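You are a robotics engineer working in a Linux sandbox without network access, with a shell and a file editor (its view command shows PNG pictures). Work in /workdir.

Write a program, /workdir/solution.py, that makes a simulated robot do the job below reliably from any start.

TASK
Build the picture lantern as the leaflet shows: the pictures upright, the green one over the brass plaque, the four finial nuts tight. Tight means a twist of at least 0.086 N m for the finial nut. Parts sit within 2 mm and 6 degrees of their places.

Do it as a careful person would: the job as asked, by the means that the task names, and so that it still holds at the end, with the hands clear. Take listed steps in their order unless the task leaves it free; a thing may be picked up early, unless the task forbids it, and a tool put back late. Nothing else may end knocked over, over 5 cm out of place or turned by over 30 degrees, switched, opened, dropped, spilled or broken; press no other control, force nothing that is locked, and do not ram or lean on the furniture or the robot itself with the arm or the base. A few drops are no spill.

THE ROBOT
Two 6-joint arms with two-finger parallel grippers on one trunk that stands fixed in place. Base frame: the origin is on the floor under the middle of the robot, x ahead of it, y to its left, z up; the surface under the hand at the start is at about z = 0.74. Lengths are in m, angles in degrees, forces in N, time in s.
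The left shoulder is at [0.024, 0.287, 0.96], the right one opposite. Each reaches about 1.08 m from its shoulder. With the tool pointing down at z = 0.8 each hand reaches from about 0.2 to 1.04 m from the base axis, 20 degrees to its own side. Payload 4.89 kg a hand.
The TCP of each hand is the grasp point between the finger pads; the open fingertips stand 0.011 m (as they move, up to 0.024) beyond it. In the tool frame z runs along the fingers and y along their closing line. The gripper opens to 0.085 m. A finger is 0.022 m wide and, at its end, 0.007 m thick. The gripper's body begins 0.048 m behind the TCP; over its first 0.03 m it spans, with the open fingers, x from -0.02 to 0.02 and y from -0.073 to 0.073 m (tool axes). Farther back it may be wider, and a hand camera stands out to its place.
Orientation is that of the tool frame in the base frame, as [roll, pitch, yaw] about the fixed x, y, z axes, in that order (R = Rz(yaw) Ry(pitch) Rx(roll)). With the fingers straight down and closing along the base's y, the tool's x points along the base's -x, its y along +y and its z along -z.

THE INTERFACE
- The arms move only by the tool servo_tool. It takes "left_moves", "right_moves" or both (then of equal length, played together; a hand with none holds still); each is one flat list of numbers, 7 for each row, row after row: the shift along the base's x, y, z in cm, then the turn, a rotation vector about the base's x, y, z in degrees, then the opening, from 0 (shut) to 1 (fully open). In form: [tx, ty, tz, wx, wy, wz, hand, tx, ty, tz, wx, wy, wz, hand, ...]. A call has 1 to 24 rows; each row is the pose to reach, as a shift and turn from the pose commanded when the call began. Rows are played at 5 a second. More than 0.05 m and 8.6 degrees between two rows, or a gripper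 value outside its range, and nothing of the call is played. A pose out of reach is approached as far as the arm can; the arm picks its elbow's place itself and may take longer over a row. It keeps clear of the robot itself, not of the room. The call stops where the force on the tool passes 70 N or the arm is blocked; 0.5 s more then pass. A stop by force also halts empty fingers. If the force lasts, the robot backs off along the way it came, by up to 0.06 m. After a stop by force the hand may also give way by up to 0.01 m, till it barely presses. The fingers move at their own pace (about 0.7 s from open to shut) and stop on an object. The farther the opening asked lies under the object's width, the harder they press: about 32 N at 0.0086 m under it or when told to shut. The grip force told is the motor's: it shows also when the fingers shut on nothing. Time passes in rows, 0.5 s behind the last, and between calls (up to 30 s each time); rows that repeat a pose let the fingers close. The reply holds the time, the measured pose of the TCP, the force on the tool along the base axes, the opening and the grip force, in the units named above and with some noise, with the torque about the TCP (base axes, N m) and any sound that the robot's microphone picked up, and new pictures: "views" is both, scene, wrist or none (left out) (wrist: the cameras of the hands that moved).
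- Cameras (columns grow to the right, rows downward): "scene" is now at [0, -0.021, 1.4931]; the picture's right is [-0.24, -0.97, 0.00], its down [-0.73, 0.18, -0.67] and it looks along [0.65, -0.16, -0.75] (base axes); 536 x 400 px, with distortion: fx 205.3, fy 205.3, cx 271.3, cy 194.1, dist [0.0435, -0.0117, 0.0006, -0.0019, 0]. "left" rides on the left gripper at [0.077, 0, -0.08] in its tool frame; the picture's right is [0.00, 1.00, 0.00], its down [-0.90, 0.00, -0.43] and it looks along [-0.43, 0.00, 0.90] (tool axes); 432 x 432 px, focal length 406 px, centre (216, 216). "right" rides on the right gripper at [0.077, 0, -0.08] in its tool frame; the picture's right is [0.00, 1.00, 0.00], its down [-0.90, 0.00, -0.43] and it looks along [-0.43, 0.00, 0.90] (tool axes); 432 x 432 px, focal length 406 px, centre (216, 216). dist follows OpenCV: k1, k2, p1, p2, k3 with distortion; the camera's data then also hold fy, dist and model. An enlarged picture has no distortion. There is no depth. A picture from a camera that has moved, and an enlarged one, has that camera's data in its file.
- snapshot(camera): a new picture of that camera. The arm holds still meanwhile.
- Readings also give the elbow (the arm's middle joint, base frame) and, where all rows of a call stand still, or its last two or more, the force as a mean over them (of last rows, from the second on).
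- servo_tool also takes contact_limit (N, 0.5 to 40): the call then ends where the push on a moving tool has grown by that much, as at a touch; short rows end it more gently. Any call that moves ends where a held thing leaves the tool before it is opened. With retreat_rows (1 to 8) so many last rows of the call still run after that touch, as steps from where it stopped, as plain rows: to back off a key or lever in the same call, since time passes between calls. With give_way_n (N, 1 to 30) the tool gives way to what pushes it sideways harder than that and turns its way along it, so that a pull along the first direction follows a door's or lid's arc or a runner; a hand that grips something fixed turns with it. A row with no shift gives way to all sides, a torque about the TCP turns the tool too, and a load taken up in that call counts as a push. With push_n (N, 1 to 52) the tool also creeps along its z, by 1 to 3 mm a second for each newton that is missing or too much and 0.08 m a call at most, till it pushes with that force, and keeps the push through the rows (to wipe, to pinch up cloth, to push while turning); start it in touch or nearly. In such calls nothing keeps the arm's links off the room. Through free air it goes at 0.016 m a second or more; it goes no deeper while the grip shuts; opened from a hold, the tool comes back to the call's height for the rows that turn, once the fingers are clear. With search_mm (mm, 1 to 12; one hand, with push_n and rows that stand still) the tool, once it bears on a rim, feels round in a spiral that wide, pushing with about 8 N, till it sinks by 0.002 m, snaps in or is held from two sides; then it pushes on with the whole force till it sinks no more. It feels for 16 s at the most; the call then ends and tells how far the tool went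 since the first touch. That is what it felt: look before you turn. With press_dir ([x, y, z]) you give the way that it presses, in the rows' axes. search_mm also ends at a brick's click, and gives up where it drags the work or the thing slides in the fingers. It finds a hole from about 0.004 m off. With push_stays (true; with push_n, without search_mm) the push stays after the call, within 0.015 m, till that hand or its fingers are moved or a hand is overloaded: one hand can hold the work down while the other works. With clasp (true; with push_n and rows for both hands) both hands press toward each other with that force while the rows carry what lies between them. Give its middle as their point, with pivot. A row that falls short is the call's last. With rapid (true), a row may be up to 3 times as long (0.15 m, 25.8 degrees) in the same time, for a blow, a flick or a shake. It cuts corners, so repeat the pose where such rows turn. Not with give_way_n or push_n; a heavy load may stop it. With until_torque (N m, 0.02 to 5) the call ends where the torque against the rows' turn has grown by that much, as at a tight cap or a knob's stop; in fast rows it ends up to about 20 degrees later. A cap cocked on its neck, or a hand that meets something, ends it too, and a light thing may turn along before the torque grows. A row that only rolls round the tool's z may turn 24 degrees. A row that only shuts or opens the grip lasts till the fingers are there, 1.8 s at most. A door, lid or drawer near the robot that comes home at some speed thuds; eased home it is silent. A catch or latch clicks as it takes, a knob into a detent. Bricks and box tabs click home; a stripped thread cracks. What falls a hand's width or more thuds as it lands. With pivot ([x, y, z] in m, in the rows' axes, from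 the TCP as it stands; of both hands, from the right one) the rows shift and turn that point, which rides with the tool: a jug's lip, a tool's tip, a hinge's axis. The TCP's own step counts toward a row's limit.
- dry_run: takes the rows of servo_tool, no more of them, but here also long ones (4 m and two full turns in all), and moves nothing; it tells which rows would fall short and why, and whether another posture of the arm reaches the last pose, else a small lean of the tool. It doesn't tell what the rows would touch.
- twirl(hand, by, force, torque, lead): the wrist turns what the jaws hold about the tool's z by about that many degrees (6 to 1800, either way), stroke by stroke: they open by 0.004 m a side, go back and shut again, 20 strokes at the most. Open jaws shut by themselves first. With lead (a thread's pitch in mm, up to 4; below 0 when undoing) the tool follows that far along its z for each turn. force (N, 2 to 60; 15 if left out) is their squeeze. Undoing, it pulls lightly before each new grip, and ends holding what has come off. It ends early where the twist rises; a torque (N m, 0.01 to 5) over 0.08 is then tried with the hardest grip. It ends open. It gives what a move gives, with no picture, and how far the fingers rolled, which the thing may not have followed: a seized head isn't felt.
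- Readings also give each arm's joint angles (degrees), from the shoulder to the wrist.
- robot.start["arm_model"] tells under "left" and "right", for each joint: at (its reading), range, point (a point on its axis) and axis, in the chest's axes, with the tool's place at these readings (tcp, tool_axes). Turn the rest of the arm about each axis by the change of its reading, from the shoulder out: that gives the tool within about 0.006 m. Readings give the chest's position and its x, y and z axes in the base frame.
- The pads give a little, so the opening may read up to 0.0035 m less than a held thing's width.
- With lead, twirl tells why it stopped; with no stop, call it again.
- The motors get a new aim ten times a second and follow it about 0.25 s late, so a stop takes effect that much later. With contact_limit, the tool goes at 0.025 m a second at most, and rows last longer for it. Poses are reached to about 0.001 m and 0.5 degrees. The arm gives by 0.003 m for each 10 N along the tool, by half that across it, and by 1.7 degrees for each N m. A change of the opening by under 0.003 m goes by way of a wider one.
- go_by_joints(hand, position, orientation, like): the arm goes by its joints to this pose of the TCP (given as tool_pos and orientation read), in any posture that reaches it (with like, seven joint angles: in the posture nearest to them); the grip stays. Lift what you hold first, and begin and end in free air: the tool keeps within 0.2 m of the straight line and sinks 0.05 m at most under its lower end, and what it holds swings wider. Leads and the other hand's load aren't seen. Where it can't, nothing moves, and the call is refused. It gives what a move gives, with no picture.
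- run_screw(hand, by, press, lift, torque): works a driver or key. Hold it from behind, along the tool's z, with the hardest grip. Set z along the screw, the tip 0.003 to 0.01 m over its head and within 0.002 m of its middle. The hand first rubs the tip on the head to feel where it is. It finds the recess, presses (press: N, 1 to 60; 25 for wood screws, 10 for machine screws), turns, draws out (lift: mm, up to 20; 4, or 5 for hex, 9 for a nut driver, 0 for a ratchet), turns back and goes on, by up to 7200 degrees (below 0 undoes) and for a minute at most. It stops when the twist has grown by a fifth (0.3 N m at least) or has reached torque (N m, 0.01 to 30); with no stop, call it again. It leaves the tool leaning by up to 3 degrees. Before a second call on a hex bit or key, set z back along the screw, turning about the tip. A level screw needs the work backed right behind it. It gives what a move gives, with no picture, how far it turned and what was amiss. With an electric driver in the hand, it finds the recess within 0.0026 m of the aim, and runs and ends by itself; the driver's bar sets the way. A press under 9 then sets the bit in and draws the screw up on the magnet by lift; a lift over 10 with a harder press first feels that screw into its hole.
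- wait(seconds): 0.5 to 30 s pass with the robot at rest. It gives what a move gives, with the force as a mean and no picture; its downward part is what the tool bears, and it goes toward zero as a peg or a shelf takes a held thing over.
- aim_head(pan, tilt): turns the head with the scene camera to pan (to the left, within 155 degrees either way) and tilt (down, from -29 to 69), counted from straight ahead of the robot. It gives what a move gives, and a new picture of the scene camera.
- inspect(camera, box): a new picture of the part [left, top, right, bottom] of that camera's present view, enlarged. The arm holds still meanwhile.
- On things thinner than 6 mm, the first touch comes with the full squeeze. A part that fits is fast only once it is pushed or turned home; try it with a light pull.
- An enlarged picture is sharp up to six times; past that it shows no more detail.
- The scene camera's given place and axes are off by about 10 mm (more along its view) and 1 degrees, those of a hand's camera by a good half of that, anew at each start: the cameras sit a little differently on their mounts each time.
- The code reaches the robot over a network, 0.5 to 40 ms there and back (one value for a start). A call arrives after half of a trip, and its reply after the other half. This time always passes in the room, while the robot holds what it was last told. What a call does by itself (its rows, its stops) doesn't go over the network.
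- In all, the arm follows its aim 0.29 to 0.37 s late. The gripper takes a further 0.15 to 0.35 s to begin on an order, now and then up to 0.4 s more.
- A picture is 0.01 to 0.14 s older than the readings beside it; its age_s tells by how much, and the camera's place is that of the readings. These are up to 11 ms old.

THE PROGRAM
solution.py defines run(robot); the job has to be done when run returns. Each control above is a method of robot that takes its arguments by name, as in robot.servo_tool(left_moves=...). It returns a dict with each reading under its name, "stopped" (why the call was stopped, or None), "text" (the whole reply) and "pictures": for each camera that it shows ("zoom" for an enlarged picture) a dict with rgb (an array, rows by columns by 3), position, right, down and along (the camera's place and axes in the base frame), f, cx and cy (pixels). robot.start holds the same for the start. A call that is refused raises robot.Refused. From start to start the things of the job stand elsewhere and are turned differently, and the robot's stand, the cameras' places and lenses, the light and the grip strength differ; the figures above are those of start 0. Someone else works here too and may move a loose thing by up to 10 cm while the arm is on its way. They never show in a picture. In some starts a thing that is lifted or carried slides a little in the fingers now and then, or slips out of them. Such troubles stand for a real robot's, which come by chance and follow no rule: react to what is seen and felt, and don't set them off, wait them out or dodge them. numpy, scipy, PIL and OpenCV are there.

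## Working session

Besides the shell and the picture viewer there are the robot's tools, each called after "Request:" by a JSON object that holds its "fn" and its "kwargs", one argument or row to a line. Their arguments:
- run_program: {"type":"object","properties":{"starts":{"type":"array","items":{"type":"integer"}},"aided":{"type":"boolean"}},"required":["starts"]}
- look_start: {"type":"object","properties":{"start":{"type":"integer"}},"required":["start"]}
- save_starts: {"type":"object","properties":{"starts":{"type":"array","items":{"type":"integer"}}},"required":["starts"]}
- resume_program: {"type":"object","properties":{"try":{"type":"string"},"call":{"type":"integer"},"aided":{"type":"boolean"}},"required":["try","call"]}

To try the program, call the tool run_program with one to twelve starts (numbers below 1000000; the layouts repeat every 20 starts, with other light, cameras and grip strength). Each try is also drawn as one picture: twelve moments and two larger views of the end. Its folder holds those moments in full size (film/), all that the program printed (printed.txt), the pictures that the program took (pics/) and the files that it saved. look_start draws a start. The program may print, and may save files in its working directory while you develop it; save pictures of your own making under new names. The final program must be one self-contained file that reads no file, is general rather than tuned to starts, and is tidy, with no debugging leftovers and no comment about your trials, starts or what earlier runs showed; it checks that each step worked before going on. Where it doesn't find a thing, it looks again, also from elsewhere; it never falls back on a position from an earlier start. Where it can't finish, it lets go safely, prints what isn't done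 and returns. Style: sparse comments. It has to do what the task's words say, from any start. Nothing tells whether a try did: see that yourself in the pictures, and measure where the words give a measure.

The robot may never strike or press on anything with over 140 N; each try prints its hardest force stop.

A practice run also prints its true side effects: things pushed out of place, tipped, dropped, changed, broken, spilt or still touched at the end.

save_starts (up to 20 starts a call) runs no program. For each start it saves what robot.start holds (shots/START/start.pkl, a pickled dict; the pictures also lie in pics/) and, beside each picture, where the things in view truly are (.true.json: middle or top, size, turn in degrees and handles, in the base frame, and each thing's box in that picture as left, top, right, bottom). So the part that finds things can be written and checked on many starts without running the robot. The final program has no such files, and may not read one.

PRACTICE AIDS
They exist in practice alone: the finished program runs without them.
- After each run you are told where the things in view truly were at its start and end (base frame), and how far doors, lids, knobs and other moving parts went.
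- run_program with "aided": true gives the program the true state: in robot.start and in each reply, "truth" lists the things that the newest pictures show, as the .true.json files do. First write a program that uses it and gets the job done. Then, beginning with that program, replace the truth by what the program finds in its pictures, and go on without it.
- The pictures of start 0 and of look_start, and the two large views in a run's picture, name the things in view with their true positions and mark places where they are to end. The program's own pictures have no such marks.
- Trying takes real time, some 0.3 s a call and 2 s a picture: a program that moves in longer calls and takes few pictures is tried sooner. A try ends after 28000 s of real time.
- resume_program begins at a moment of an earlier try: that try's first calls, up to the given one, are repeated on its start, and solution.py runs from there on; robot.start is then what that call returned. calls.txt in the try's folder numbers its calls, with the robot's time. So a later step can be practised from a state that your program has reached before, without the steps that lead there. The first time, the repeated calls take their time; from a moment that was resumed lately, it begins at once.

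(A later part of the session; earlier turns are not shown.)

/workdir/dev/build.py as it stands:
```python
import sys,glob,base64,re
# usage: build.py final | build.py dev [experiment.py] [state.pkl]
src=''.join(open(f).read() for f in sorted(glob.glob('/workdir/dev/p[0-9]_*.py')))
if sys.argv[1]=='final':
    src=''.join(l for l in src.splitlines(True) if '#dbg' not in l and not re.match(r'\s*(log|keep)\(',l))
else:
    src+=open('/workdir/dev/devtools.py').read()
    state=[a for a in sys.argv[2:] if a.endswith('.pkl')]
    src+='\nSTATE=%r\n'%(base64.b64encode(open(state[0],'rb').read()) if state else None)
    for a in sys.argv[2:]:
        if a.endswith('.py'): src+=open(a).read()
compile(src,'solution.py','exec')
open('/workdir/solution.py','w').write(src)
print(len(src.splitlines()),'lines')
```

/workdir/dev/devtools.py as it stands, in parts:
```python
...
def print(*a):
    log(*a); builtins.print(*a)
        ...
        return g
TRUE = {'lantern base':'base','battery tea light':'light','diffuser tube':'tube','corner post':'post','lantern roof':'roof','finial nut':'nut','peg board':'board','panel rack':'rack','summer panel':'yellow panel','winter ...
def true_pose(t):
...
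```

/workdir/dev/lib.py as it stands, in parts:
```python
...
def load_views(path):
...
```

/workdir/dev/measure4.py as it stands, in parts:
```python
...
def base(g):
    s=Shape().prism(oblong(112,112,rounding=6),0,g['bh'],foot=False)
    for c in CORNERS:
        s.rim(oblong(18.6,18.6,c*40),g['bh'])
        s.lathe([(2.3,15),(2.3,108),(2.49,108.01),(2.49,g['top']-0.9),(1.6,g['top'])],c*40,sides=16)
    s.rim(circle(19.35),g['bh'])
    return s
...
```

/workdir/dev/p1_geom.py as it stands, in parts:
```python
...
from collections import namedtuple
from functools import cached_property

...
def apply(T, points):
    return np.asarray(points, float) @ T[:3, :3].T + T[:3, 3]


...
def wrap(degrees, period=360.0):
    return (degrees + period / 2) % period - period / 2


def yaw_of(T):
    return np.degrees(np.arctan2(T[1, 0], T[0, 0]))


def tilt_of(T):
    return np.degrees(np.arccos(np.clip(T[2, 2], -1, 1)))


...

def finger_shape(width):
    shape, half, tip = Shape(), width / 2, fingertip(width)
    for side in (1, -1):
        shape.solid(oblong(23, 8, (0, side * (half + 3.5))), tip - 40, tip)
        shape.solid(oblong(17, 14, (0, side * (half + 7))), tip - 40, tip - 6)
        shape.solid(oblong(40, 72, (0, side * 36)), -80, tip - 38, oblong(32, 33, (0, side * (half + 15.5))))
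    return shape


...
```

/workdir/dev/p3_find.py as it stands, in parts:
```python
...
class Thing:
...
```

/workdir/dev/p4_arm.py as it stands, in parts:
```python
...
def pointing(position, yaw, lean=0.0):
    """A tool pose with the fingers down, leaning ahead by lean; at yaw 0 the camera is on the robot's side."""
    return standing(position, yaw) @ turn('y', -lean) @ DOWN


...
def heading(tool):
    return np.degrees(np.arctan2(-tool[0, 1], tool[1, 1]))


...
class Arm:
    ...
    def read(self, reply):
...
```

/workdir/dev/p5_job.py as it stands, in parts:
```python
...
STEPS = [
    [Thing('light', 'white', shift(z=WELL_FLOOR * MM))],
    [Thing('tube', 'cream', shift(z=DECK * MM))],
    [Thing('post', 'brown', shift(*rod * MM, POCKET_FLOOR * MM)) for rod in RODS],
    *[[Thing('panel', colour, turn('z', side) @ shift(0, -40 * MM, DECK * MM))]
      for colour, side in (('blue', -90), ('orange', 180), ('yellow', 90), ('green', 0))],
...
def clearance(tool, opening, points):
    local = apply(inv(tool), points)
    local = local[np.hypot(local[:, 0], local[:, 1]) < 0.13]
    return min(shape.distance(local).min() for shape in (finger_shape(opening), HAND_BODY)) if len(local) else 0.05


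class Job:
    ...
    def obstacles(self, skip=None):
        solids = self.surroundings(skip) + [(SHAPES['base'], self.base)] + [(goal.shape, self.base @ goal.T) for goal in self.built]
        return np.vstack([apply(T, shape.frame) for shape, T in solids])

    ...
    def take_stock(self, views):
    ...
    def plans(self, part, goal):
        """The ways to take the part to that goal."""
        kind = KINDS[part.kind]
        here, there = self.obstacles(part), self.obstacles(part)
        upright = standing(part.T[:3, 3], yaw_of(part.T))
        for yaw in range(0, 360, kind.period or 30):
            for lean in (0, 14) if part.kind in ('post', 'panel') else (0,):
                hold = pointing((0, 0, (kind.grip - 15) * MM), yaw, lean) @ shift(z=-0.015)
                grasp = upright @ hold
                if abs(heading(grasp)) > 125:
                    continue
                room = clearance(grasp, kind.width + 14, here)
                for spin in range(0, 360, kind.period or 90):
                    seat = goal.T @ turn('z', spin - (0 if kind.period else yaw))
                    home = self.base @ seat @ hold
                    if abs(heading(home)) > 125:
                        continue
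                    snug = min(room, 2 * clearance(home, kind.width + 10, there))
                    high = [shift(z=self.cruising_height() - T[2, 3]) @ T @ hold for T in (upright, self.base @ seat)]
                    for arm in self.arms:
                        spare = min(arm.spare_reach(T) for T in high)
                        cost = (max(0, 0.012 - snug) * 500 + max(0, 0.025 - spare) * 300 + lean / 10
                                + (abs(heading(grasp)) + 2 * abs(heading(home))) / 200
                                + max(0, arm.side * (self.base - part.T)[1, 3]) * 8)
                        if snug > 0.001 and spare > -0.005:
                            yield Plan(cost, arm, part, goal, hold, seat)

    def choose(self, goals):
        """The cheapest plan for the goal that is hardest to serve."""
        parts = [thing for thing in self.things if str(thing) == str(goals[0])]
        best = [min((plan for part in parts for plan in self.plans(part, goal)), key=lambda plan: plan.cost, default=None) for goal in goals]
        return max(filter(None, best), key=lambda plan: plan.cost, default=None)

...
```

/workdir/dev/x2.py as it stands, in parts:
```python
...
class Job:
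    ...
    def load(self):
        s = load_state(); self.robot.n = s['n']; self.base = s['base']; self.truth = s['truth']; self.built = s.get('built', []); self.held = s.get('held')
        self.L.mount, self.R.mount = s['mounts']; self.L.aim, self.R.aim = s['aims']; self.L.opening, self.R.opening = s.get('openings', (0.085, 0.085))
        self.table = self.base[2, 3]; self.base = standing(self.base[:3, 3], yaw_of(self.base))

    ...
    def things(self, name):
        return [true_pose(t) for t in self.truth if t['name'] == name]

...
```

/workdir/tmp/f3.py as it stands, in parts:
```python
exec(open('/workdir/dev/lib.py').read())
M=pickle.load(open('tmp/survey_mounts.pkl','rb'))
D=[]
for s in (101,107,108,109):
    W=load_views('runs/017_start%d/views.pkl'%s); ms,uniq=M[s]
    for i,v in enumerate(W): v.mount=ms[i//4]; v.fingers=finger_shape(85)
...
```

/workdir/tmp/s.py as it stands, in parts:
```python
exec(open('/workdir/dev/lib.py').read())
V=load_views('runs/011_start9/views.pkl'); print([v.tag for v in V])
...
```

```bash
cd /workdir && python3 - <<'E'
s=open('dev/p1_geom.py').read()
s=s.replace("from functools import cached_property","from functools import cached_property, lru_cache")
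s=s.replace("def finger_shape(width):","@lru_cache(maxsize=64)\ndef finger_shape(width):")
open('dev/p1_geom.py','w').write(s)
s=open('dev/p5_job.py').read()
s=s.replace("        here, there = self.obstacles(part), self.obstacles(part)\n","        obstacles = self.obstacles(part)\n").replace("kind.width + 14, here)","kind.width + 14, obstacles)").replace("kind.width + 10, there)","kind.width + 10, obstacles)")
open('dev/p5_job.py','w').write(s)
E
cat > tmp/p.py <<'E'
exec(open('/workdir/dev/lib.py').read())
def log(*a): pass
def report_stock(j): pass
M=pickle.load(open('tmp/survey_mounts.pkl','rb'))
class R: start=pickle.load(open('shots/0/start.pkl','rb'))
for s in map(int,sys.argv[1:]):
    job=Job(R); W=load_views('runs/017_start%d/views.pkl'%s); ms,uniq=M[s]
    for a,m in zip(job.arms,ms): a.mount=m
    for i,v in enumerate(W): v.arm=job.arms[i//4]; v.fingers=finger_shape(85)
    t0=time.time(); job.take_stock(W); t1=time.time(); out=[]
    ty=[t['yaw'] for t in uniq if t['name']=='lantern base'][0]
    for step in STEPS:
        while goals:=[g for g in step if g not in job.built]:
            p=job.choose(goals)
            if p is None: out.append('NONE'); job.built.append(goals[0]); continue
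            out.append('%s%s %.1f %.0f/%.0f%s'%(str(p.part)[:3],p.arm.name[0].upper(),p.cost,heading(p.part.T@p.hold),heading(job.base@p.seat@p.hold),'*' if tilt_of(p.hold)<175 else ''))
            job.built.append(p.goal); job.things.remove(p.part)
    print(s,'yawerr %.0f'%wrap(yaw_of(job.base)-ty),'%.0f+%.0fs'%(t1-t0,time.time()-t1),', '.join(out))
E
python3 tmp/p.py 100 101 102 103 104 105 106 107 108 109
```

```text
100 yawerr -1 5+3s ligL 0.2 21/5, tubR 0.1 9/5, posR 0.4 75/5, posR 0.4 75/5, posR 0.1 -13/5, posR 0.1 -15/5, bluL 3.8 -0/-85, oraL 3.0 -0/5, yelL 5.6 -0/-85*, greL 4.8 0/5*, rooR 0.1 -15/5, nutR 2.7 -4/5, nutL 2.4 1/5, nutL 2.5 6/5, nutL 2.5 -15/5
101 yawerr 0 5+3s ligR 0.2 -10/18, tubR 0.2 1/18, posR 0.6 -79/18, posR 0.6 -81/18, posR 0.6 -81/18, posR 0.2 9/18, bluL 3.7 7/-72, oraL 3.2 7/18, yelL 3.7 7/-72, greL 3.2 7/18, rooR 0.2 -13/18, nutR 2.6 5/18, nutR 2.6 -6/18, nutR 2.6 13/18, NONE
102 yawerr -0 5+2s ligR 0.4 8/-40, tubR 0.4 8/-40, posR 2.3 89/50*, posR 1.8 -0/-40*, posR 0.9 90/-40, posR 0.4 0/-40, bluL 3.5 18/-40, oraL 6.5 18/50*, yelL 3.5 18/-40, greL 3.6 18/50, rooR 0.4 -1/-40, nutL 7.0 1/-40, nutR 2.8 9/-40, nutL 2.8 -5/-40, nutL 2.8 14/-40
103 yawerr -180 5+2s ligR 0.0 -5/-2, tubR 0.1 6/-2, posR 0.4 78/-2, posR 0.4 79/-2, posR 0.1 -10/-2, posR 0.1 -11/-2, bluL 3.0 -6/-2, oraL 3.9 -5/88, yelL 3.0 -5/-2, greL 3.9 -6/88, rooR 0.1 23/-2, nutR 2.4 2/-2, nutL 2.5 12/-2, nutL 2.5 12/-2, nutL 2.5 -13/-2
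104 yawerr -1 5+3s ligL 0.4 -11/-34, tubR 0.4 -11/-34, posR 2.4 -88/56*, posR 2.4 -89/56*, posR 0.8 -89/-34, posR 0.3 0/-34, bluL 3.7 -27/56, oraL 3.5 -27/-34, yelL 3.7 -27/56, greL 3.5 -27/-34, rooR 0.4 -11/-34, nutL 2.7 -4/-34, nutL 2.8 8/-34, nutR 2.8 11/-34, nutL 2.8 15/-34
105 yawerr -0 5+3s ligL 0.2 -27/5, tubL 0.1 -2/5, posR 0.4 -66/5, posR 0.4 -66/5, posR 0.4 -66/5, posR 0.2 23/5, bluL 3.1 -11/5, oraL 3.9 -11/-85, yelL 3.1 -11/5, greL 3.9 -11/-85, rooR 0.1 -12/5, nutR 3.3 -10/5, nutL 2.4 -3/5, nutL 2.5 -15/5, nutR 3.7 77/5
106 yawerr -0 5+3s ligL 0.1 12/-6, tubR 0.1 -12/-6, posR 0.4 -63/-6, posR 0.2 24/-6, posR 0.4 -64/-6, posR 0.2 26/-6, bluL 3.1 -8/-6, oraL 3.9 -8/84, yelL 3.1 -8/-6, greL 3.9 -8/84, rooR 0.1 -2/-6, nutL 2.5 4/-6, nutL 2.5 -4/-6, nutL 2.5 -8/-6, nutL 2.5 -11/-6
107 yawerr 0 5+3s ligL 0.1 -12/8, tubL 0.1 -9/8, posR 0.5 88/8, posR 0.1 -1/8, posR 0.5 88/8, posR 0.1 -1/8, bluL 3.1 0/8, oraL 3.8 0/-82, yelL 3.1 0/8, greL 3.8 0/-82, rooR 0.3 43/8, nutL 2.5 2/8, nutL 2.5 2/8, nutL 2.5 -12/8, nutL 2.5 15/8
108 yawerr 0 5+3s ligR 0.3 13/-28, tubR 0.3 5/-28, posR 0.7 88/-28, posR 0.7 89/-28, posR 0.7 89/-28, posR 0.3 0/-28, bluL 3.6 -4/62, oraL 3.3 -3/-28, yelL 3.6 -4/62, greL 3.3 -4/-28, rooR 0.5 35/-28, nutL 2.7 1/-28, nutL 2.7 -14/-28, nutR 2.8 20/-28, nutL 2.8 -27/-28
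109 yawerr 0 5+3s ligR 0.3 14/-20, tubL 0.3 -11/-20, posR 0.6 84/-20, posR 0.2 -5/-20, posR 0.6 85/-20, posR 0.2 -5/-20, bluL 3.7 0/70, oraL 3.2 1/-20, yelL 3.7 0/70, greL 3.2 0/-20, rooR 0.2 5/-20, nutL 2.6 3/-20, nutL 2.6 4/-20, nutL 2.6 14/-20, nutL 2.9 -69/-20
```

```bash
cd /workdir && cat >> tmp/p.py <<'E'
print([(str(t),t.T[:2,3]) for t in job.things])
for t in job.things:
    if t.kind=='nut':
        for u in job.things+[Thing('base','',job.base)]:
            if u is not t: print(u,[round(clearance(t.T@pointing((0,0,0.027),y),31.8,apply(u.T,u.shape.frame))*1000) for y in range(0,360,30)])
        print([heading(t.T@pointing((0,0,0.027),y)).round() for y in range(0,360,30)])
E
python3 tmp/p.py 101
```

```text
101 yawerr 0 5+3s ligR 0.2 -10/18, tubR 0.2 1/18, posR 0.6 -79/18, posR 0.6 -81/18, posR 0.6 -81/18, posR 0.2 9/18, bluL 3.7 7/-72, oraL 3.2 7/18, yelL 3.7 7/-72, greL 3.2 7/18, rooR 0.2 -13/18, nutR 2.6 5/18, nutR 2.6 -6/18, nutR 2.6 13/18, NONE
[('leaflet', array([0.912, 0.05 ])), ('rack', array([0.554, 0.232])), ('board', array([ 0.739, -0.364])), ('nut', array([ 0.52 , -0.082]))]
leaflet [50, 50, 50, 50, 50, 50, 50, 50, 50, 50, 50, 50]
rack [50, 50, 50, 50, 50, 50, 50, 50, 50, 50, 50, 50]
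board [50, 50, 50, 50, 50, 50, 50, 50, 50, 50, 50, 50]
base [15, 10, 12, 1, -7, 18, -11, 10, 12, 1, 8, 23]
[np.float64(123.0), np.float64(153.0), np.float64(-177.0), np.float64(-147.0), np.float64(-117.0), np.float64(-87.0), np.float64(-57.0), np.float64(-27.0), np.float64(3.0), np.float64(33.0), np.float64(63.0), np.float64(93.0)]
```

```bash
cd /workdir && python3 dev/build.py dev
```

```text
1370 lines
```

Request:
{"fn": "run_program", "kwargs": {
  "starts": [104,103,109,102],
  "aided": true
}}

```text
start 104: the program crashed; ended at 73 s after 47 calls; force stops 0; side effects: none; picture: runs/018_start104/film.png
truly, at the start (base frame, m): lantern base middle [0.731, 0.134, 0.799], turned -33.0 degrees; battery tea light middle [0.565, 0.182, 0.758], turned -35.0 degrees; diffuser tube middle [0.628, -0.009, 0.77], turned 56.0 degrees; corner post middle [0.792, -0.103, 0.792], turned -88.0 degrees; corner post middle [0.794, -0.148, 0.792], turned -88.0 degrees; corner post middle [0.796, -0.193, 0.792], turned -88.0 degrees; corner post middle [0.797, -0.238, 0.792], turned -88.0 degrees; spring panel middle [0.699, 0.324, 0.786], turned -27.0 degrees; summer panel middle [0.746, 0.417, 0.786], turned -27.0 degrees; autumn panel middle [0.675, 0.278, 0.786], turned -27.0 degrees; winter panel middle [0.723, 0.373, 0.786], turned -27.0 degrees; lantern roof middle [0.565, -0.252, 0.76], turned 169.0 degrees; finial nut middle [0.623, 0.207, 0.752], turned -118.0 degrees; finial nut middle [0.574, 0.093, 0.752], turned -17.0 degrees; finial nut middle [0.554, 0.438, 0.752], turned -121.0 degrees; panel rack middle [0.711, 0.348, 0.752], turned -117.0 degrees
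truly, at the end (base frame, m): lantern base middle [0.731, 0.134, 0.799], turned -33.0 degrees; battery tea light middle [0.565, 0.182, 0.758], turned -35.0 degrees; diffuser tube middle [0.628, -0.009, 0.77], turned 56.0 degrees; corner post middle [0.792, -0.103, 0.792], turned -88.0 degrees; corner post middle [0.794, -0.148, 0.792], turned -88.0 degrees; corner post middle [0.796, -0.193, 0.792], turned -88.0 degrees; corner post middle [0.797, -0.238, 0.792], turned -88.0 degrees; spring panel middle [0.699, 0.324, 0.786], turned -27.0 degrees; summer panel middle [0.746, 0.417, 0.786], turned -27.0 degrees; autumn panel middle [0.675, 0.278, 0.786], turned -27.0 degrees; winter panel middle [0.723, 0.373, 0.786], turned -27.0 degrees; finial nut middle [0.623, 0.207, 0.752], turned -118.0 degrees; finial nut middle [0.574, 0.093, 0.752], turned -17.0 degrees; finial nut middle [0.554, 0.438, 0.752], turned -121.0 degrees; finial nut middle [0.764, 0.519, 0.752], turned -44.0 degrees; panel rack middle [0.711, 0.348, 0.752], turned -117.0 degrees
Traceback (most recent call last):
  File "solution.py", line 1305, in run
    job.build()
    ~~~~~~~~~^^
  File "solution.py", line 1272, in build
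    self.get_ready()
    ~~~~~~~~~~~~~~^^
  File "solution.py", line 1018, in get_ready
    close.append(self.calibrate(arm))
                 ~~~~~~~~~~~~~~^^^^^
  File "solution.py", line 980, in calibrate
    self.travel(arm, next((T for T in places if arm.spare_reach(T) > 0.01), places[-1]))
    ~~~~~~~~~~~^^^^^^^^^^^^^^^^^^^^^^^^^^^^^^^^^^^^^^^^^^^^^^^^^^^^^^^^^^^^^^^^^^^^^^^^^
  File "solution.py", line 880, in travel
    done = arm.go(*corners, target, **options)
  File "solution.py", line 748, in go
    return self.play(rows + rows[-1:], **options)
           ~~~~~~~~~^^^^^^^^^^^^^^^^^^^^^^^^^^^^^
  File "solution.py", line 738, in play
    reply = self.call('servo_tool', **self.rows(batch), **options)
  File "solution.py", line 721, in call
    reply = getattr(self.robot, control)(**arguments)
  File "solution.py", line 1330, in g
    try: r = f(**k)
             ~^^^^^
Refused: row 1 steps farther than a row can; nothing moved

start 103: the program ran to its end; ended at 205 s after 121 calls; force stops 0; side effects: none; picture: runs/018_start103/film.png
truly, at the start (base frame, m): lantern base middle [0.69, -0.014, 0.799], turned 88.0 degrees; battery tea light middle [0.536, -0.03, 0.758], turned -147.0 degrees; diffuser tube middle [0.649, -0.371, 0.77], turned -135.0 degrees; corner post middle [0.839, -0.255, 0.792], turned -100.0 degrees; corner post middle [0.831, -0.299, 0.792], turned -100.0 degrees; corner post middle [0.823, -0.343, 0.792], turned -100.0 degrees; corner post middle [0.815, -0.388, 0.792], turned -100.0 degrees; spring panel middle [0.654, 0.158, 0.786], turned -6.0 degrees; summer panel middle [0.664, 0.261, 0.786], turned -6.0 degrees; autumn panel middle [0.649, 0.106, 0.786], turned -6.0 degrees; winter panel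 middle [0.66, 0.212, 0.786], turned -6.0 degrees; lantern roof middle [0.635, -0.232, 0.76], turned -157.0 degrees; finial nut middle [0.78, -0.144, 0.752], turned 108.0 degrees; finial nut middle [0.764, 0.284, 0.752], turned 57.0 degrees; finial nut middle [0.531, 0.129, 0.752], turned -119.0 degrees; finial nut middle [0.705, 0.421, 0.752], turned 65.0 degrees
truly, at the end (base frame, m): lantern base middle [0.69, -0.014, 0.799], turned 88.0 degrees; battery tea light middle [0.536, -0.03, 0.758], turned -147.0 degrees; diffuser tube middle [0.649, -0.371, 0.77], turned -135.0 degrees; corner post middle [0.839, -0.255, 0.792], turned -100.0 degrees; corner post middle [0.831, -0.299, 0.792], turned -100.0 degrees; corner post middle [0.823, -0.343, 0.792], turned -100.0 degrees; corner post middle [0.815, -0.388, 0.792], turned -100.0 degrees; spring panel middle [0.654, 0.158, 0.786], turned -6.0 degrees; summer panel middle [0.664, 0.261, 0.786], turned -6.0 degrees; autumn panel middle [0.649, 0.106, 0.786], turned -6.0 degrees; winter panel middle [0.66, 0.212, 0.786], turned -6.0 degrees; lantern roof middle [0.635, -0.232, 0.76], turned -157.0 degrees; finial nut middle [0.764, 0.284, 0.752], turned 57.0 degrees; finial nut middle [0.531, 0.129, 0.752], turned -119.0 degrees; finial nut middle [0.705, 0.421, 0.752], turned 65.0 degrees
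Stopped: the base and its plaque were not found.
Not done: light, tube, post, post, post, post, blue panel, orange panel, yellow panel, green panel, roof, nut, nut, nut, nut

start 109: the program ran to its end; ended at 1348 s after 418 calls; force stops 0; side effects: none; picture: runs/018_start109/film.png
truly, at the start (base frame, m): lantern base middle [0.551, 0.02, 0.799], turned -20.0 degrees; battery tea light middle [0.539, -0.278, 0.758], turned 65.0 degrees; diffuser tube middle [0.554, 0.218, 0.77], turned 71.0 degrees; corner post middle [0.704, -0.068, 0.792], turned -95.0 degrees; corner post middle [0.7, -0.112, 0.792], turned -95.0 degrees; corner post middle [0.696, -0.157, 0.792], turned -95.0 degrees; corner post middle [0.692, -0.202, 0.792], turned -95.0 degrees; spring panel middle [0.64, 0.293, 0.786], turned 0.0 degrees; summer panel middle [0.639, 0.397, 0.786], turned 0.0 degrees; autumn panel middle [0.641, 0.241, 0.786], turned 0.0 degrees; winter panel middle [0.64, 0.348, 0.786], turned 0.0 degrees; lantern roof middle [0.588, -0.159, 0.76], turned 96.0 degrees; finial nut middle [0.531, 0.311, 0.752], turned -46.0 degrees; finial nut middle [0.469, 0.394, 0.752], turned -50.0 degrees; finial nut middle [0.639, 0.132, 0.752], turned -125.0 degrees; finial nut middle [0.68, 0.173, 0.752], turned 130.0 degrees
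truly, at the end (base frame, m): lantern base middle [0.552, 0.022, 0.799], turned -21.0 degrees; diffuser tube middle [0.552, 0.022, 0.79], turned 60.0 degrees; corner post middle [0.501, 0.0, 0.8], turned 158.0 degrees; corner post middle [0.576, -0.029, 0.8], turned -111.0 degrees; corner post middle [0.529, 0.074, 0.8], turned 159.0 degrees; spring panel middle [0.538, -0.015, 0.801], turned -21.0 degrees; summer panel middle [0.59, 0.008, 0.801], turned 69.0 degrees; autumn panel middle [0.567, 0.06, 0.801], turned -21.0 degrees; winter panel middle [0.515, 0.037, 0.801], turned 69.0 degrees; lantern roof middle [0.552, 0.023, 0.864], turned 69.0 degrees; finial nut middle [0.575, -0.029, 0.862], turned -77.0 degrees; finial nut middle [0.529, 0.075, 0.862], turned -97.0 degrees; finial nut middle [0.501, 0.0, 0.862], turned -174.0 degrees; finial nut middle [0.604, 0.046, 0.862], turned 88.0 degrees; panel rack middle [0.64, 0.321, 0.752], turned -90.0 degrees

start 102: the program ran to its end; ended at 1359 s after 411 calls; force stops 0; side effects: none; picture: runs/018_start102/film.png
truly, at the start (base frame, m): lantern base middle [0.79, 0.007, 0.799], turned -130.0 degrees; battery tea light middle [0.606, -0.236, 0.758], turned -120.0 degrees; diffuser tube middle [0.511, -0.129, 0.77], turned -135.0 degrees; corner post middle [0.817, -0.201, 0.792], turned -89.0 degrees; corner post middle [0.817, -0.246, 0.792], turned -89.0 degrees; corner post middle [0.817, -0.291, 0.792], turned -89.0 degrees; corner post middle [0.818, -0.336, 0.792], turned -89.0 degrees; spring panel middle [0.83, 0.284, 0.786], turned 18.0 degrees; summer panel middle [0.798, 0.383, 0.786], turned 18.0 degrees; autumn panel middle [0.845, 0.235, 0.786], turned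 18.0 degrees; winter panel middle [0.813, 0.336, 0.786], turned 18.0 degrees; lantern roof middle [0.705, -0.194, 0.76], turned -91.0 degrees; finial nut middle [0.514, -0.066, 0.752], turned 15.0 degrees; finial nut middle [0.633, 0.191, 0.752], turned -111.0 degrees; finial nut middle [0.665, 0.072, 0.752], turned -154.0 degrees; finial nut middle [0.651, 0.26, 0.752], turned 38.0 degrees
truly, at the end (base frame, m): lantern base middle [0.789, 0.008, 0.799], turned -132.0 degrees; corner post middle [0.846, 0.011, 0.8], turned -132.0 degrees; corner post middle [0.792, -0.049, 0.8], turned 138.0 degrees; corner post middle [0.733, 0.004, 0.8], turned -132.0 degrees; corner post middle [0.786, 0.064, 0.8], turned -41.0 degrees; spring panel middle [0.759, 0.034, 0.801], turned 48.0 degrees; summer panel middle [0.763, -0.022, 0.801], turned -42.0 degrees; autumn panel middle [0.82, -0.019, 0.801], turned 48.0 degrees; winter panel middle [0.816, 0.037, 0.801], turned -42.0 degrees; lantern roof middle [0.789, 0.007, 0.864], turned -131.0 degrees; finial nut middle [0.792, -0.049, 0.862], turned -47.0 degrees; finial nut middle [0.733, 0.004, 0.862], turned 173.0 degrees; finial nut middle [0.846, 0.011, 0.862], turned 139.0 degrees; finial nut middle [0.786, 0.064, 0.862], turned -11.0 degrees
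```

```bash
cd /workdir && cut -c1-260 runs/018_start103/log.txt | head -30; echo ------; cut -c1-220 runs/018_start104/log.txt | tail -8; echo -----; grep -v "^   base by\|^calib" runs/018_start109/log.txt | cut -c1-230 | head -120
```

```text
find lantern [0.34, 0.13, 0.16, 0.18]
find lantern [0.36, 0.18, 0.22, 0.15]
find lantern [0.5, 0.17, 0.22, 0.17]
plaque [0. 0. 0. 0.] [232.  69. 201. 336.]
calib left 0 0.87 717
calib left -45 0.84 688
calib left -85 0.84 702
calib left -40 0.83 574
calib left 40 0.84 564
calib left 85 0.85 709
calib left 45 0.86 689
mount left [ 0.56 -3.05  0.58] mm [-0.54 -0.4   0.  ] deg base [688.85 -13.22 740.3 ] mm [ 0.08  0.07 -1.81] deg 0.72
calib right 0 0.91 700
calib right -45 0.91 667
calib right -85 0.9 669
calib right -40 0.89 536
calib right 40 0.89 533
calib right 85 0.91 681
calib right 45 0.92 667
mount right [ -5.3   -9.72 -13.6 ] mm [0.14 0.57 0.6 ] deg base [688.78 -13.16 739.95] mm [ 0.1   0.08 -1.69] deg 0.84
plaque [0.    0.098 0.    0.   ] [428. 116. 385. 678.]
find lantern [0.38, 0.15, 0.19, 0.17, 0.39]
Stopped: the base and its plaque were not found.
TRUTH base [0.69, -0.014, 0.799] y88 t0; light [0.536, -0.03, 0.758] y-147 t0; tube [0.649, -0.371, 0.77] y-135 t0; post [0.839, -0.255, 0.792] y-100 t0; post [0.831, -0.299, 0.792] y-100 t0; post [0.823, -0.343, 0.792] y-100 t0; post [0.815, -0.388, 0.792] y-
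Not done: light, tube, post, post, post, post, blue panel, orange panel, yellow panel, green panel, roof, nut, nut, nut, nut
------
calib right -45 0.87 797
!! travel right True [  29.59 -177.77  -51.74] mm [-29.87 -18.01 -29.2 ] deg
calib right -85 0.87 795
!! travel right True [197.13  12.97  45.8 ] mm [  0.15 -46.2   -1.63] deg
calib right -40 0.85 789
!! travel right True [ -3.43 203.21   8.48] mm [ -0.2 -36.2  78.6] deg
calib right 40 0.86 791
!! REFUSED 47 servo_tool row 1 steps farther than a row can; nothing moved
-----
find lantern [0.19, 0.7, 0.14, 0.38]
plaque [0.    0.389 0.    0.   ] [126. 117. 131. 104.]
mount left [-0.04 -3.48 -2.03] mm [-0.01  0.11 -0.42] deg base [550.98  20.72 739.93] mm [ -0.01   0.   -19.63] deg 0.84
mount right [ 1.8  -0.83  8.1 ] mm [ 0.5   0.01 -0.25] deg base [550.84  20.72 739.59] mm [  0.02   0.09 -19.48] deg 0.84
plaque [0.455 0.    0.    0.   ] [468. 169. 349. 648.]
find lantern [0.16, 0.8, 0.24, 0.19, 0.8]
plaque [0.455 0.    0.    0.   ] [117. 131. 104. 126.]
STOCK 18 base [550.89  21.02 739.76] mm [  0.     0.   -19.51] deg leaflet 0.76 [0.929 0.031]; roof 0.82 [ 0.588 -0.159]; rack 0.53 [0.639 0.32 ]; yellow panel 0.77 [0.639 0.398]; blue panel 0.66 [0.64  0.346]; green panel 0.74 [0
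== saved ready at call 50 time 87.0
PLAN light right cost 0.27 headings 15 -20 lean 0 call 50 87.0
   spot light [0.28 0.53 0.07] mm [-0. -0.  0.] deg 0.74 443
   settle [0.5] miss [ 0.278 -0.418  0.232] angle 0.24
   spot light [ 0.03 -0.23 -0.27] mm [-0. -0.  0.] deg 0.72 451
   gripped 0.0377 [-0.1  -0.1   0.27] [ 0.31  0.72 -0.47] mm [ 0.2   0.1  -0.08] deg
   held change [ 0.01 -0.44 -0.14] mm [-0.13 -0.22 -0.15] deg 0.83 284
   settle [0.33] miss [-0.026 -0.324 -0.434] angle 0.21
   [66] servo_tool: stopped in row 5 (right hand): touch
   touch [-0.08 -0.31  0.15] mm [-0.09 -0.19 -0.  ] deg [0.1 0.2 0.5]
   placed [-0.13  0.05  0.25] mm [0.03 0.02 0.17] deg 0.69 186
== saved built1 at call 71 time 130.5
PLAN tube left cost 0.24 headings -10 -19 lean 0 call 71 130.5
   spot tube [ 0.12  0.27 -0.42] mm [-0.  0. -0.] deg 0.76 456
   settle [0.49] miss [ 0.173 -0.454  0.031] angle 0.29
   spot tube [ 0.11 -0.1  -0.38] mm [-0.  0. -0.] deg 0.53 524
   gripped 0.0453 [-0.12 -0.11  0.03] [-0.2   0.19 -0.17] mm [0.   0.2  0.21] deg
   held change [-0.07 -0.24 -0.28] mm [-0.13  0.15  0.22] deg 0.72 405
   settle [0.54, 0.25] miss [-0.235  0.092 -0.189] angle 0.08
   [88] servo_tool: stopped in row 14 (left hand): touch
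   touch [ 0.05  0.04 -0.51] mm [-0.08 -0.   -0.  ] deg [-0.8  0.4  1.4]
   placed [ 0.43 -0.26 -0.35] mm [-0.08 -0.13 -2.12] deg 0.85 388
== saved built2 at call 93 time 170.8
PLAN post right cost 0.61 headings 84 -20 lean 0 call 93 170.8
   spot post [ 0.99 -0.83  0.06] mm [0.03 0.01 1.54] deg 0.8 477
   settle [0.56] miss [ 0.393 -0.401  0.075] angle 0.31
   spot post [-0.02  0.07 -0.33] mm [0.01 0.06 0.02] deg 0.78 640
   gripped 0.0179 [-0.02 -0.03 -0.09] [-0.37  0.33  0.38] mm [ 0.21  0.09 -0.11] deg
   held change [ 0.04  0.19 -0.6 ] mm [ 0.07 -0.04 -0.33] deg 0.77 453
   settle [0.33] miss [-0.234 -0.228  0.178] angle 0.32
   [110] servo_tool: stopped in row 12 (right hand): touch
   touch [-0.2   0.18  1.9 ] mm [-0.03  0.02  0.19] deg [-0.3  0.1 -0.2]
   wiggled [-0.04  0.34 -0.4 ] mm [-0.03  0.02  0.19] deg [-0.6  0.4  0.8]
   placed [-0.23 -0.13 -0.39] mm [0.03 0.05 0.82] deg 0.8 556
== saved built3 at call 116 time 215.0
PLAN post right cost 0.61 headings 84 -19 lean 0 call 116 215.0
   spot post [ 0.66 -0.72  0.06] mm [0.06 0.04 0.78] deg 0.81 530
   settle [0.47] miss [ 0.468 -0.011  0.285] angle 0.34
   spot post [ 0.    0.37 -0.07] mm [0.07 0.05 0.15] deg 0.8 641
   gripped 0.018 [-0.11  0.05  0.14] [-0.32 -0.1   0.19] mm [-0.26 -0.1  -0.15] deg
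   held change [ 0.14 -0.14 -0.13] mm [-0.07  0.13 -0.38] deg 0.72 567
   settle [0.21] miss [0.212 0.    0.4  ] angle 0.42
   [132] servo_tool: stopped in row 12 (right hand): touch
   touch [-0.54  0.33  2.09] mm [-0.05  0.25 -0.34] deg [ 0.2 -0.1  1.4]
   wiggled [-0.47  0.14 -0.21] mm [-0.05  0.25 -0.34] deg [ 1.2  1.5 -0.1]
   placed [-0.32 -0.21 -0.34] mm [-0.03  0.03  0.12] deg 0.76 613
== saved built4 at call 138 time 257.8
PLAN post right cost 0.62 headings 85 -20 lean 0 call 138 257.8
   spot post [ 0.26 -0.62  0.04] mm [ 0.07  0.04 -0.08] deg 0.8 529
   settle [0.49] miss [-0.053 -0.489  0.225] angle 0.3
   spot post [ 0.19 -1.34  0.03] mm [-0.93  0.01  0.02] deg 0.82 447
   gripped 0.0179 [-0.09  0.15  0.3 ] [-0.39  0.08 -0.57] mm [-0.26  0.03  0.16] deg
   held change [ 0.18 -0.42  0.36] mm [ 0.01 -0.09  0.1 ] deg 0.75 527
   settle [0.37, 0.17] miss [-0.167 -0.039  0.177] angle 0.33
   [155] servo_tool: stopped in row 12 (right hand): touch
   touch [-0.18 -0.2   2.82] mm [ 0.3  -0.12 -0.02] deg [-1.  -0.1  1.2]
   wiggled [-0.17  0.02  0.12] mm [ 0.2  -0.22 -0.02] deg [-1.2 -1.1  2.7]
   placed [0.06 0.44 0.03] mm [-0.03  0.09  0.45] deg 0.74 597
== saved built5 at call 161 time 302.6
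PLAN post right cost 0.22 headings -5 -20 lean 0 call 161 302.6
   spot post [ 0.28 -1.   -0.01] mm [-0.07 -0.14 -0.15] deg 0.89 437
   settle [0.47] miss [-0.051  0.468  0.432] angle 0.29
   spot post [-0.02 -0.03  0.08] mm [ 0.03 -0.17  0.12] deg 0.83 501
   gripped 0.0178 [-0.03 -0.22  0.19] [ 0.23 -0.19 -0.37] mm [ 0.21 -0.16  0.01] deg
   held change [-0.04 -0.2   0.33] mm [ 0.27 -0.38 -0.35] deg 0.81 497
   settle [0.37, 0.11] miss [-0.065  0.085 -0.3  ] angle 0.22
   [178] servo_tool: stopped in row 13 (right hand): touch
   touch [-0.17  0.06  0.41] mm [-0.15  0.03 -0.15] deg [-0.1 -0.9  1.7]
   wiggled [0.34 0.14 0.41] mm [-0.15  0.03 -0.15] deg [ 0.4 -0.6  0.6]
   placed [-0.47 -0.1   0.04] mm [-0.03  0.05 -1.74] deg 0.76 427
== saved built6 at call 184 time 344.0
PLAN blue panel left cost 3.69 headings 0 71 lean 0 call 184 344.0
   spot blue panel [ 0.27 -0.44 -0.08] mm [-0.39  0.    0.09] deg 0.94 184
   settle [0.28] miss [-0.269 -0.063 -0.149] angle 0.19
   spot blue panel [-0.29 -0.   -0.04] mm [ 0.    0.   -0.04] deg 0.89 207
   gripped 0.0038 [-0.03  0.03 -0.17] [ 0.23 -0.14 -0.04] mm [-0.08 -0.1   0.14] deg
   held change [-0.33 -0.   -0.45] mm [-0.11  0.08  0.13] deg 0.83 174
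   settle [0.61, 0.41] miss [ 0.035  0.406 -0.148] angle 0.31
   [201] servo_tool: stopped in row 13 (left hand): touch
   touch [0.01 0.45 0.05] mm [-0.2   0.05  0.23] deg [ 0.5 -0.4  1.2]
   placed [0.   0.13 0.43] mm [-0.08  0.16  0.12] deg 0.97 78
== saved built7 at call 206 time 386.2
PLAN orange panel left cost 3.18 headings 1 -20 lean 0 call 206 386.2
   spot orange panel [ 0.31  0.73 -0.05] mm [ 0.18  0.   -0.16] deg 0.96 135
   settle [0.28] miss [-0.034 -0.275  0.074] angle 0.26
   spot orange panel [-0.6  -0.08 -0.09] mm [ 0.04  0.   -0.04] deg 0.95 205
   gripped 0.0038 [ 0.08  0.07 -0.05] [0.57 0.07 0.28] mm [-0.03 -0.11  0.13] deg
   held change [-0.46 -0.08  0.63] mm [-0.06  0.07 -0.03] deg 0.83 224
   settle [0.4, 0.65, 0.55, 0.46, 0.54, 0.64, 0.64, 0.75, 0.82, 0.37] miss [-0.261  0.264  0.352] angle 0.17
   [230] servo_tool: stopped in row 12 (left hand): touch
   touch [-0.33 -0.16  1.22] mm [-0.02  0.17 -0.02] deg [0.3 0.3 1.6]
   wiggled [-0.27 -0.19  1.21] mm [-0.02  0.07 -0.02] deg [0.1 0.3 0.6]
   placed [-0.   -0.53  0.35] mm [-0.11 -0.11  0.08] deg 0.98 133
== saved built8 at call 236 time 439.2
PLAN yellow panel left cost 3.69 headings 1 70 lean 0 call 236 439.2
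   spot yellow panel [-0.1  -0.36 -0.03] mm [-0.09 -0.   -0.04] deg 0.96 134
   settle [0.32] miss [ 0.295 -0.131  0.282] angle 0.26
   spot yellow panel [-0.16  0.1  -0.1 ] mm [-0.02 -0.   -0.01] deg 0.93 207
   gripped 0.0034 [0.09 0.19 0.13] [-0.21  0.14 -0.21] mm [ 0.09  0.11 -0.21] deg
   held change [-0.01  0.24  1.29] mm [0.19 0.45 0.14] deg 0.84 216
   settle [0.53, 0.07] miss [-0.069 -0.014 -0.217] angle 0.32
   [252] servo_tool: stopped in row 12 (left hand): touch
   touch [0.24 0.63 1.54] mm [0.11 0.21 0.24] deg [0.5 0.  1.8]
   wiggled [-0.17  0.91  1.53] mm [0.01 0.31 0.24] deg [-0.3 -0.6  3.5]
   placed [ 0.   -0.37  0.43] mm [0.06 0.01 0.07] deg 0.78 107
== saved built9 at call 258 time 481.0
PLAN green panel left cost 3.18 headings 1 -19 lean 0 call 258 481.0
   spot green panel [ 0.38 -0.07 -0.06] mm [-0.2  -0.   -0.17] deg 0.93 135
   settle [0.48] miss [ 0.415 -0.246  0.53 ] angle 0.31
   spot green panel [-0.56 -0.27 -0.06] mm [-0.11 -0.   -0.02] deg 0.93 207
   gripped 0.0036 [ 0.04 -0.18  0.18] [0.41 0.45 0.04] mm [-0.23 -0.1  -0.1 ] deg
   held change [-0.37 -1.23  0.06] mm [-0.49  0.05  0.62] deg 0.8 264
```

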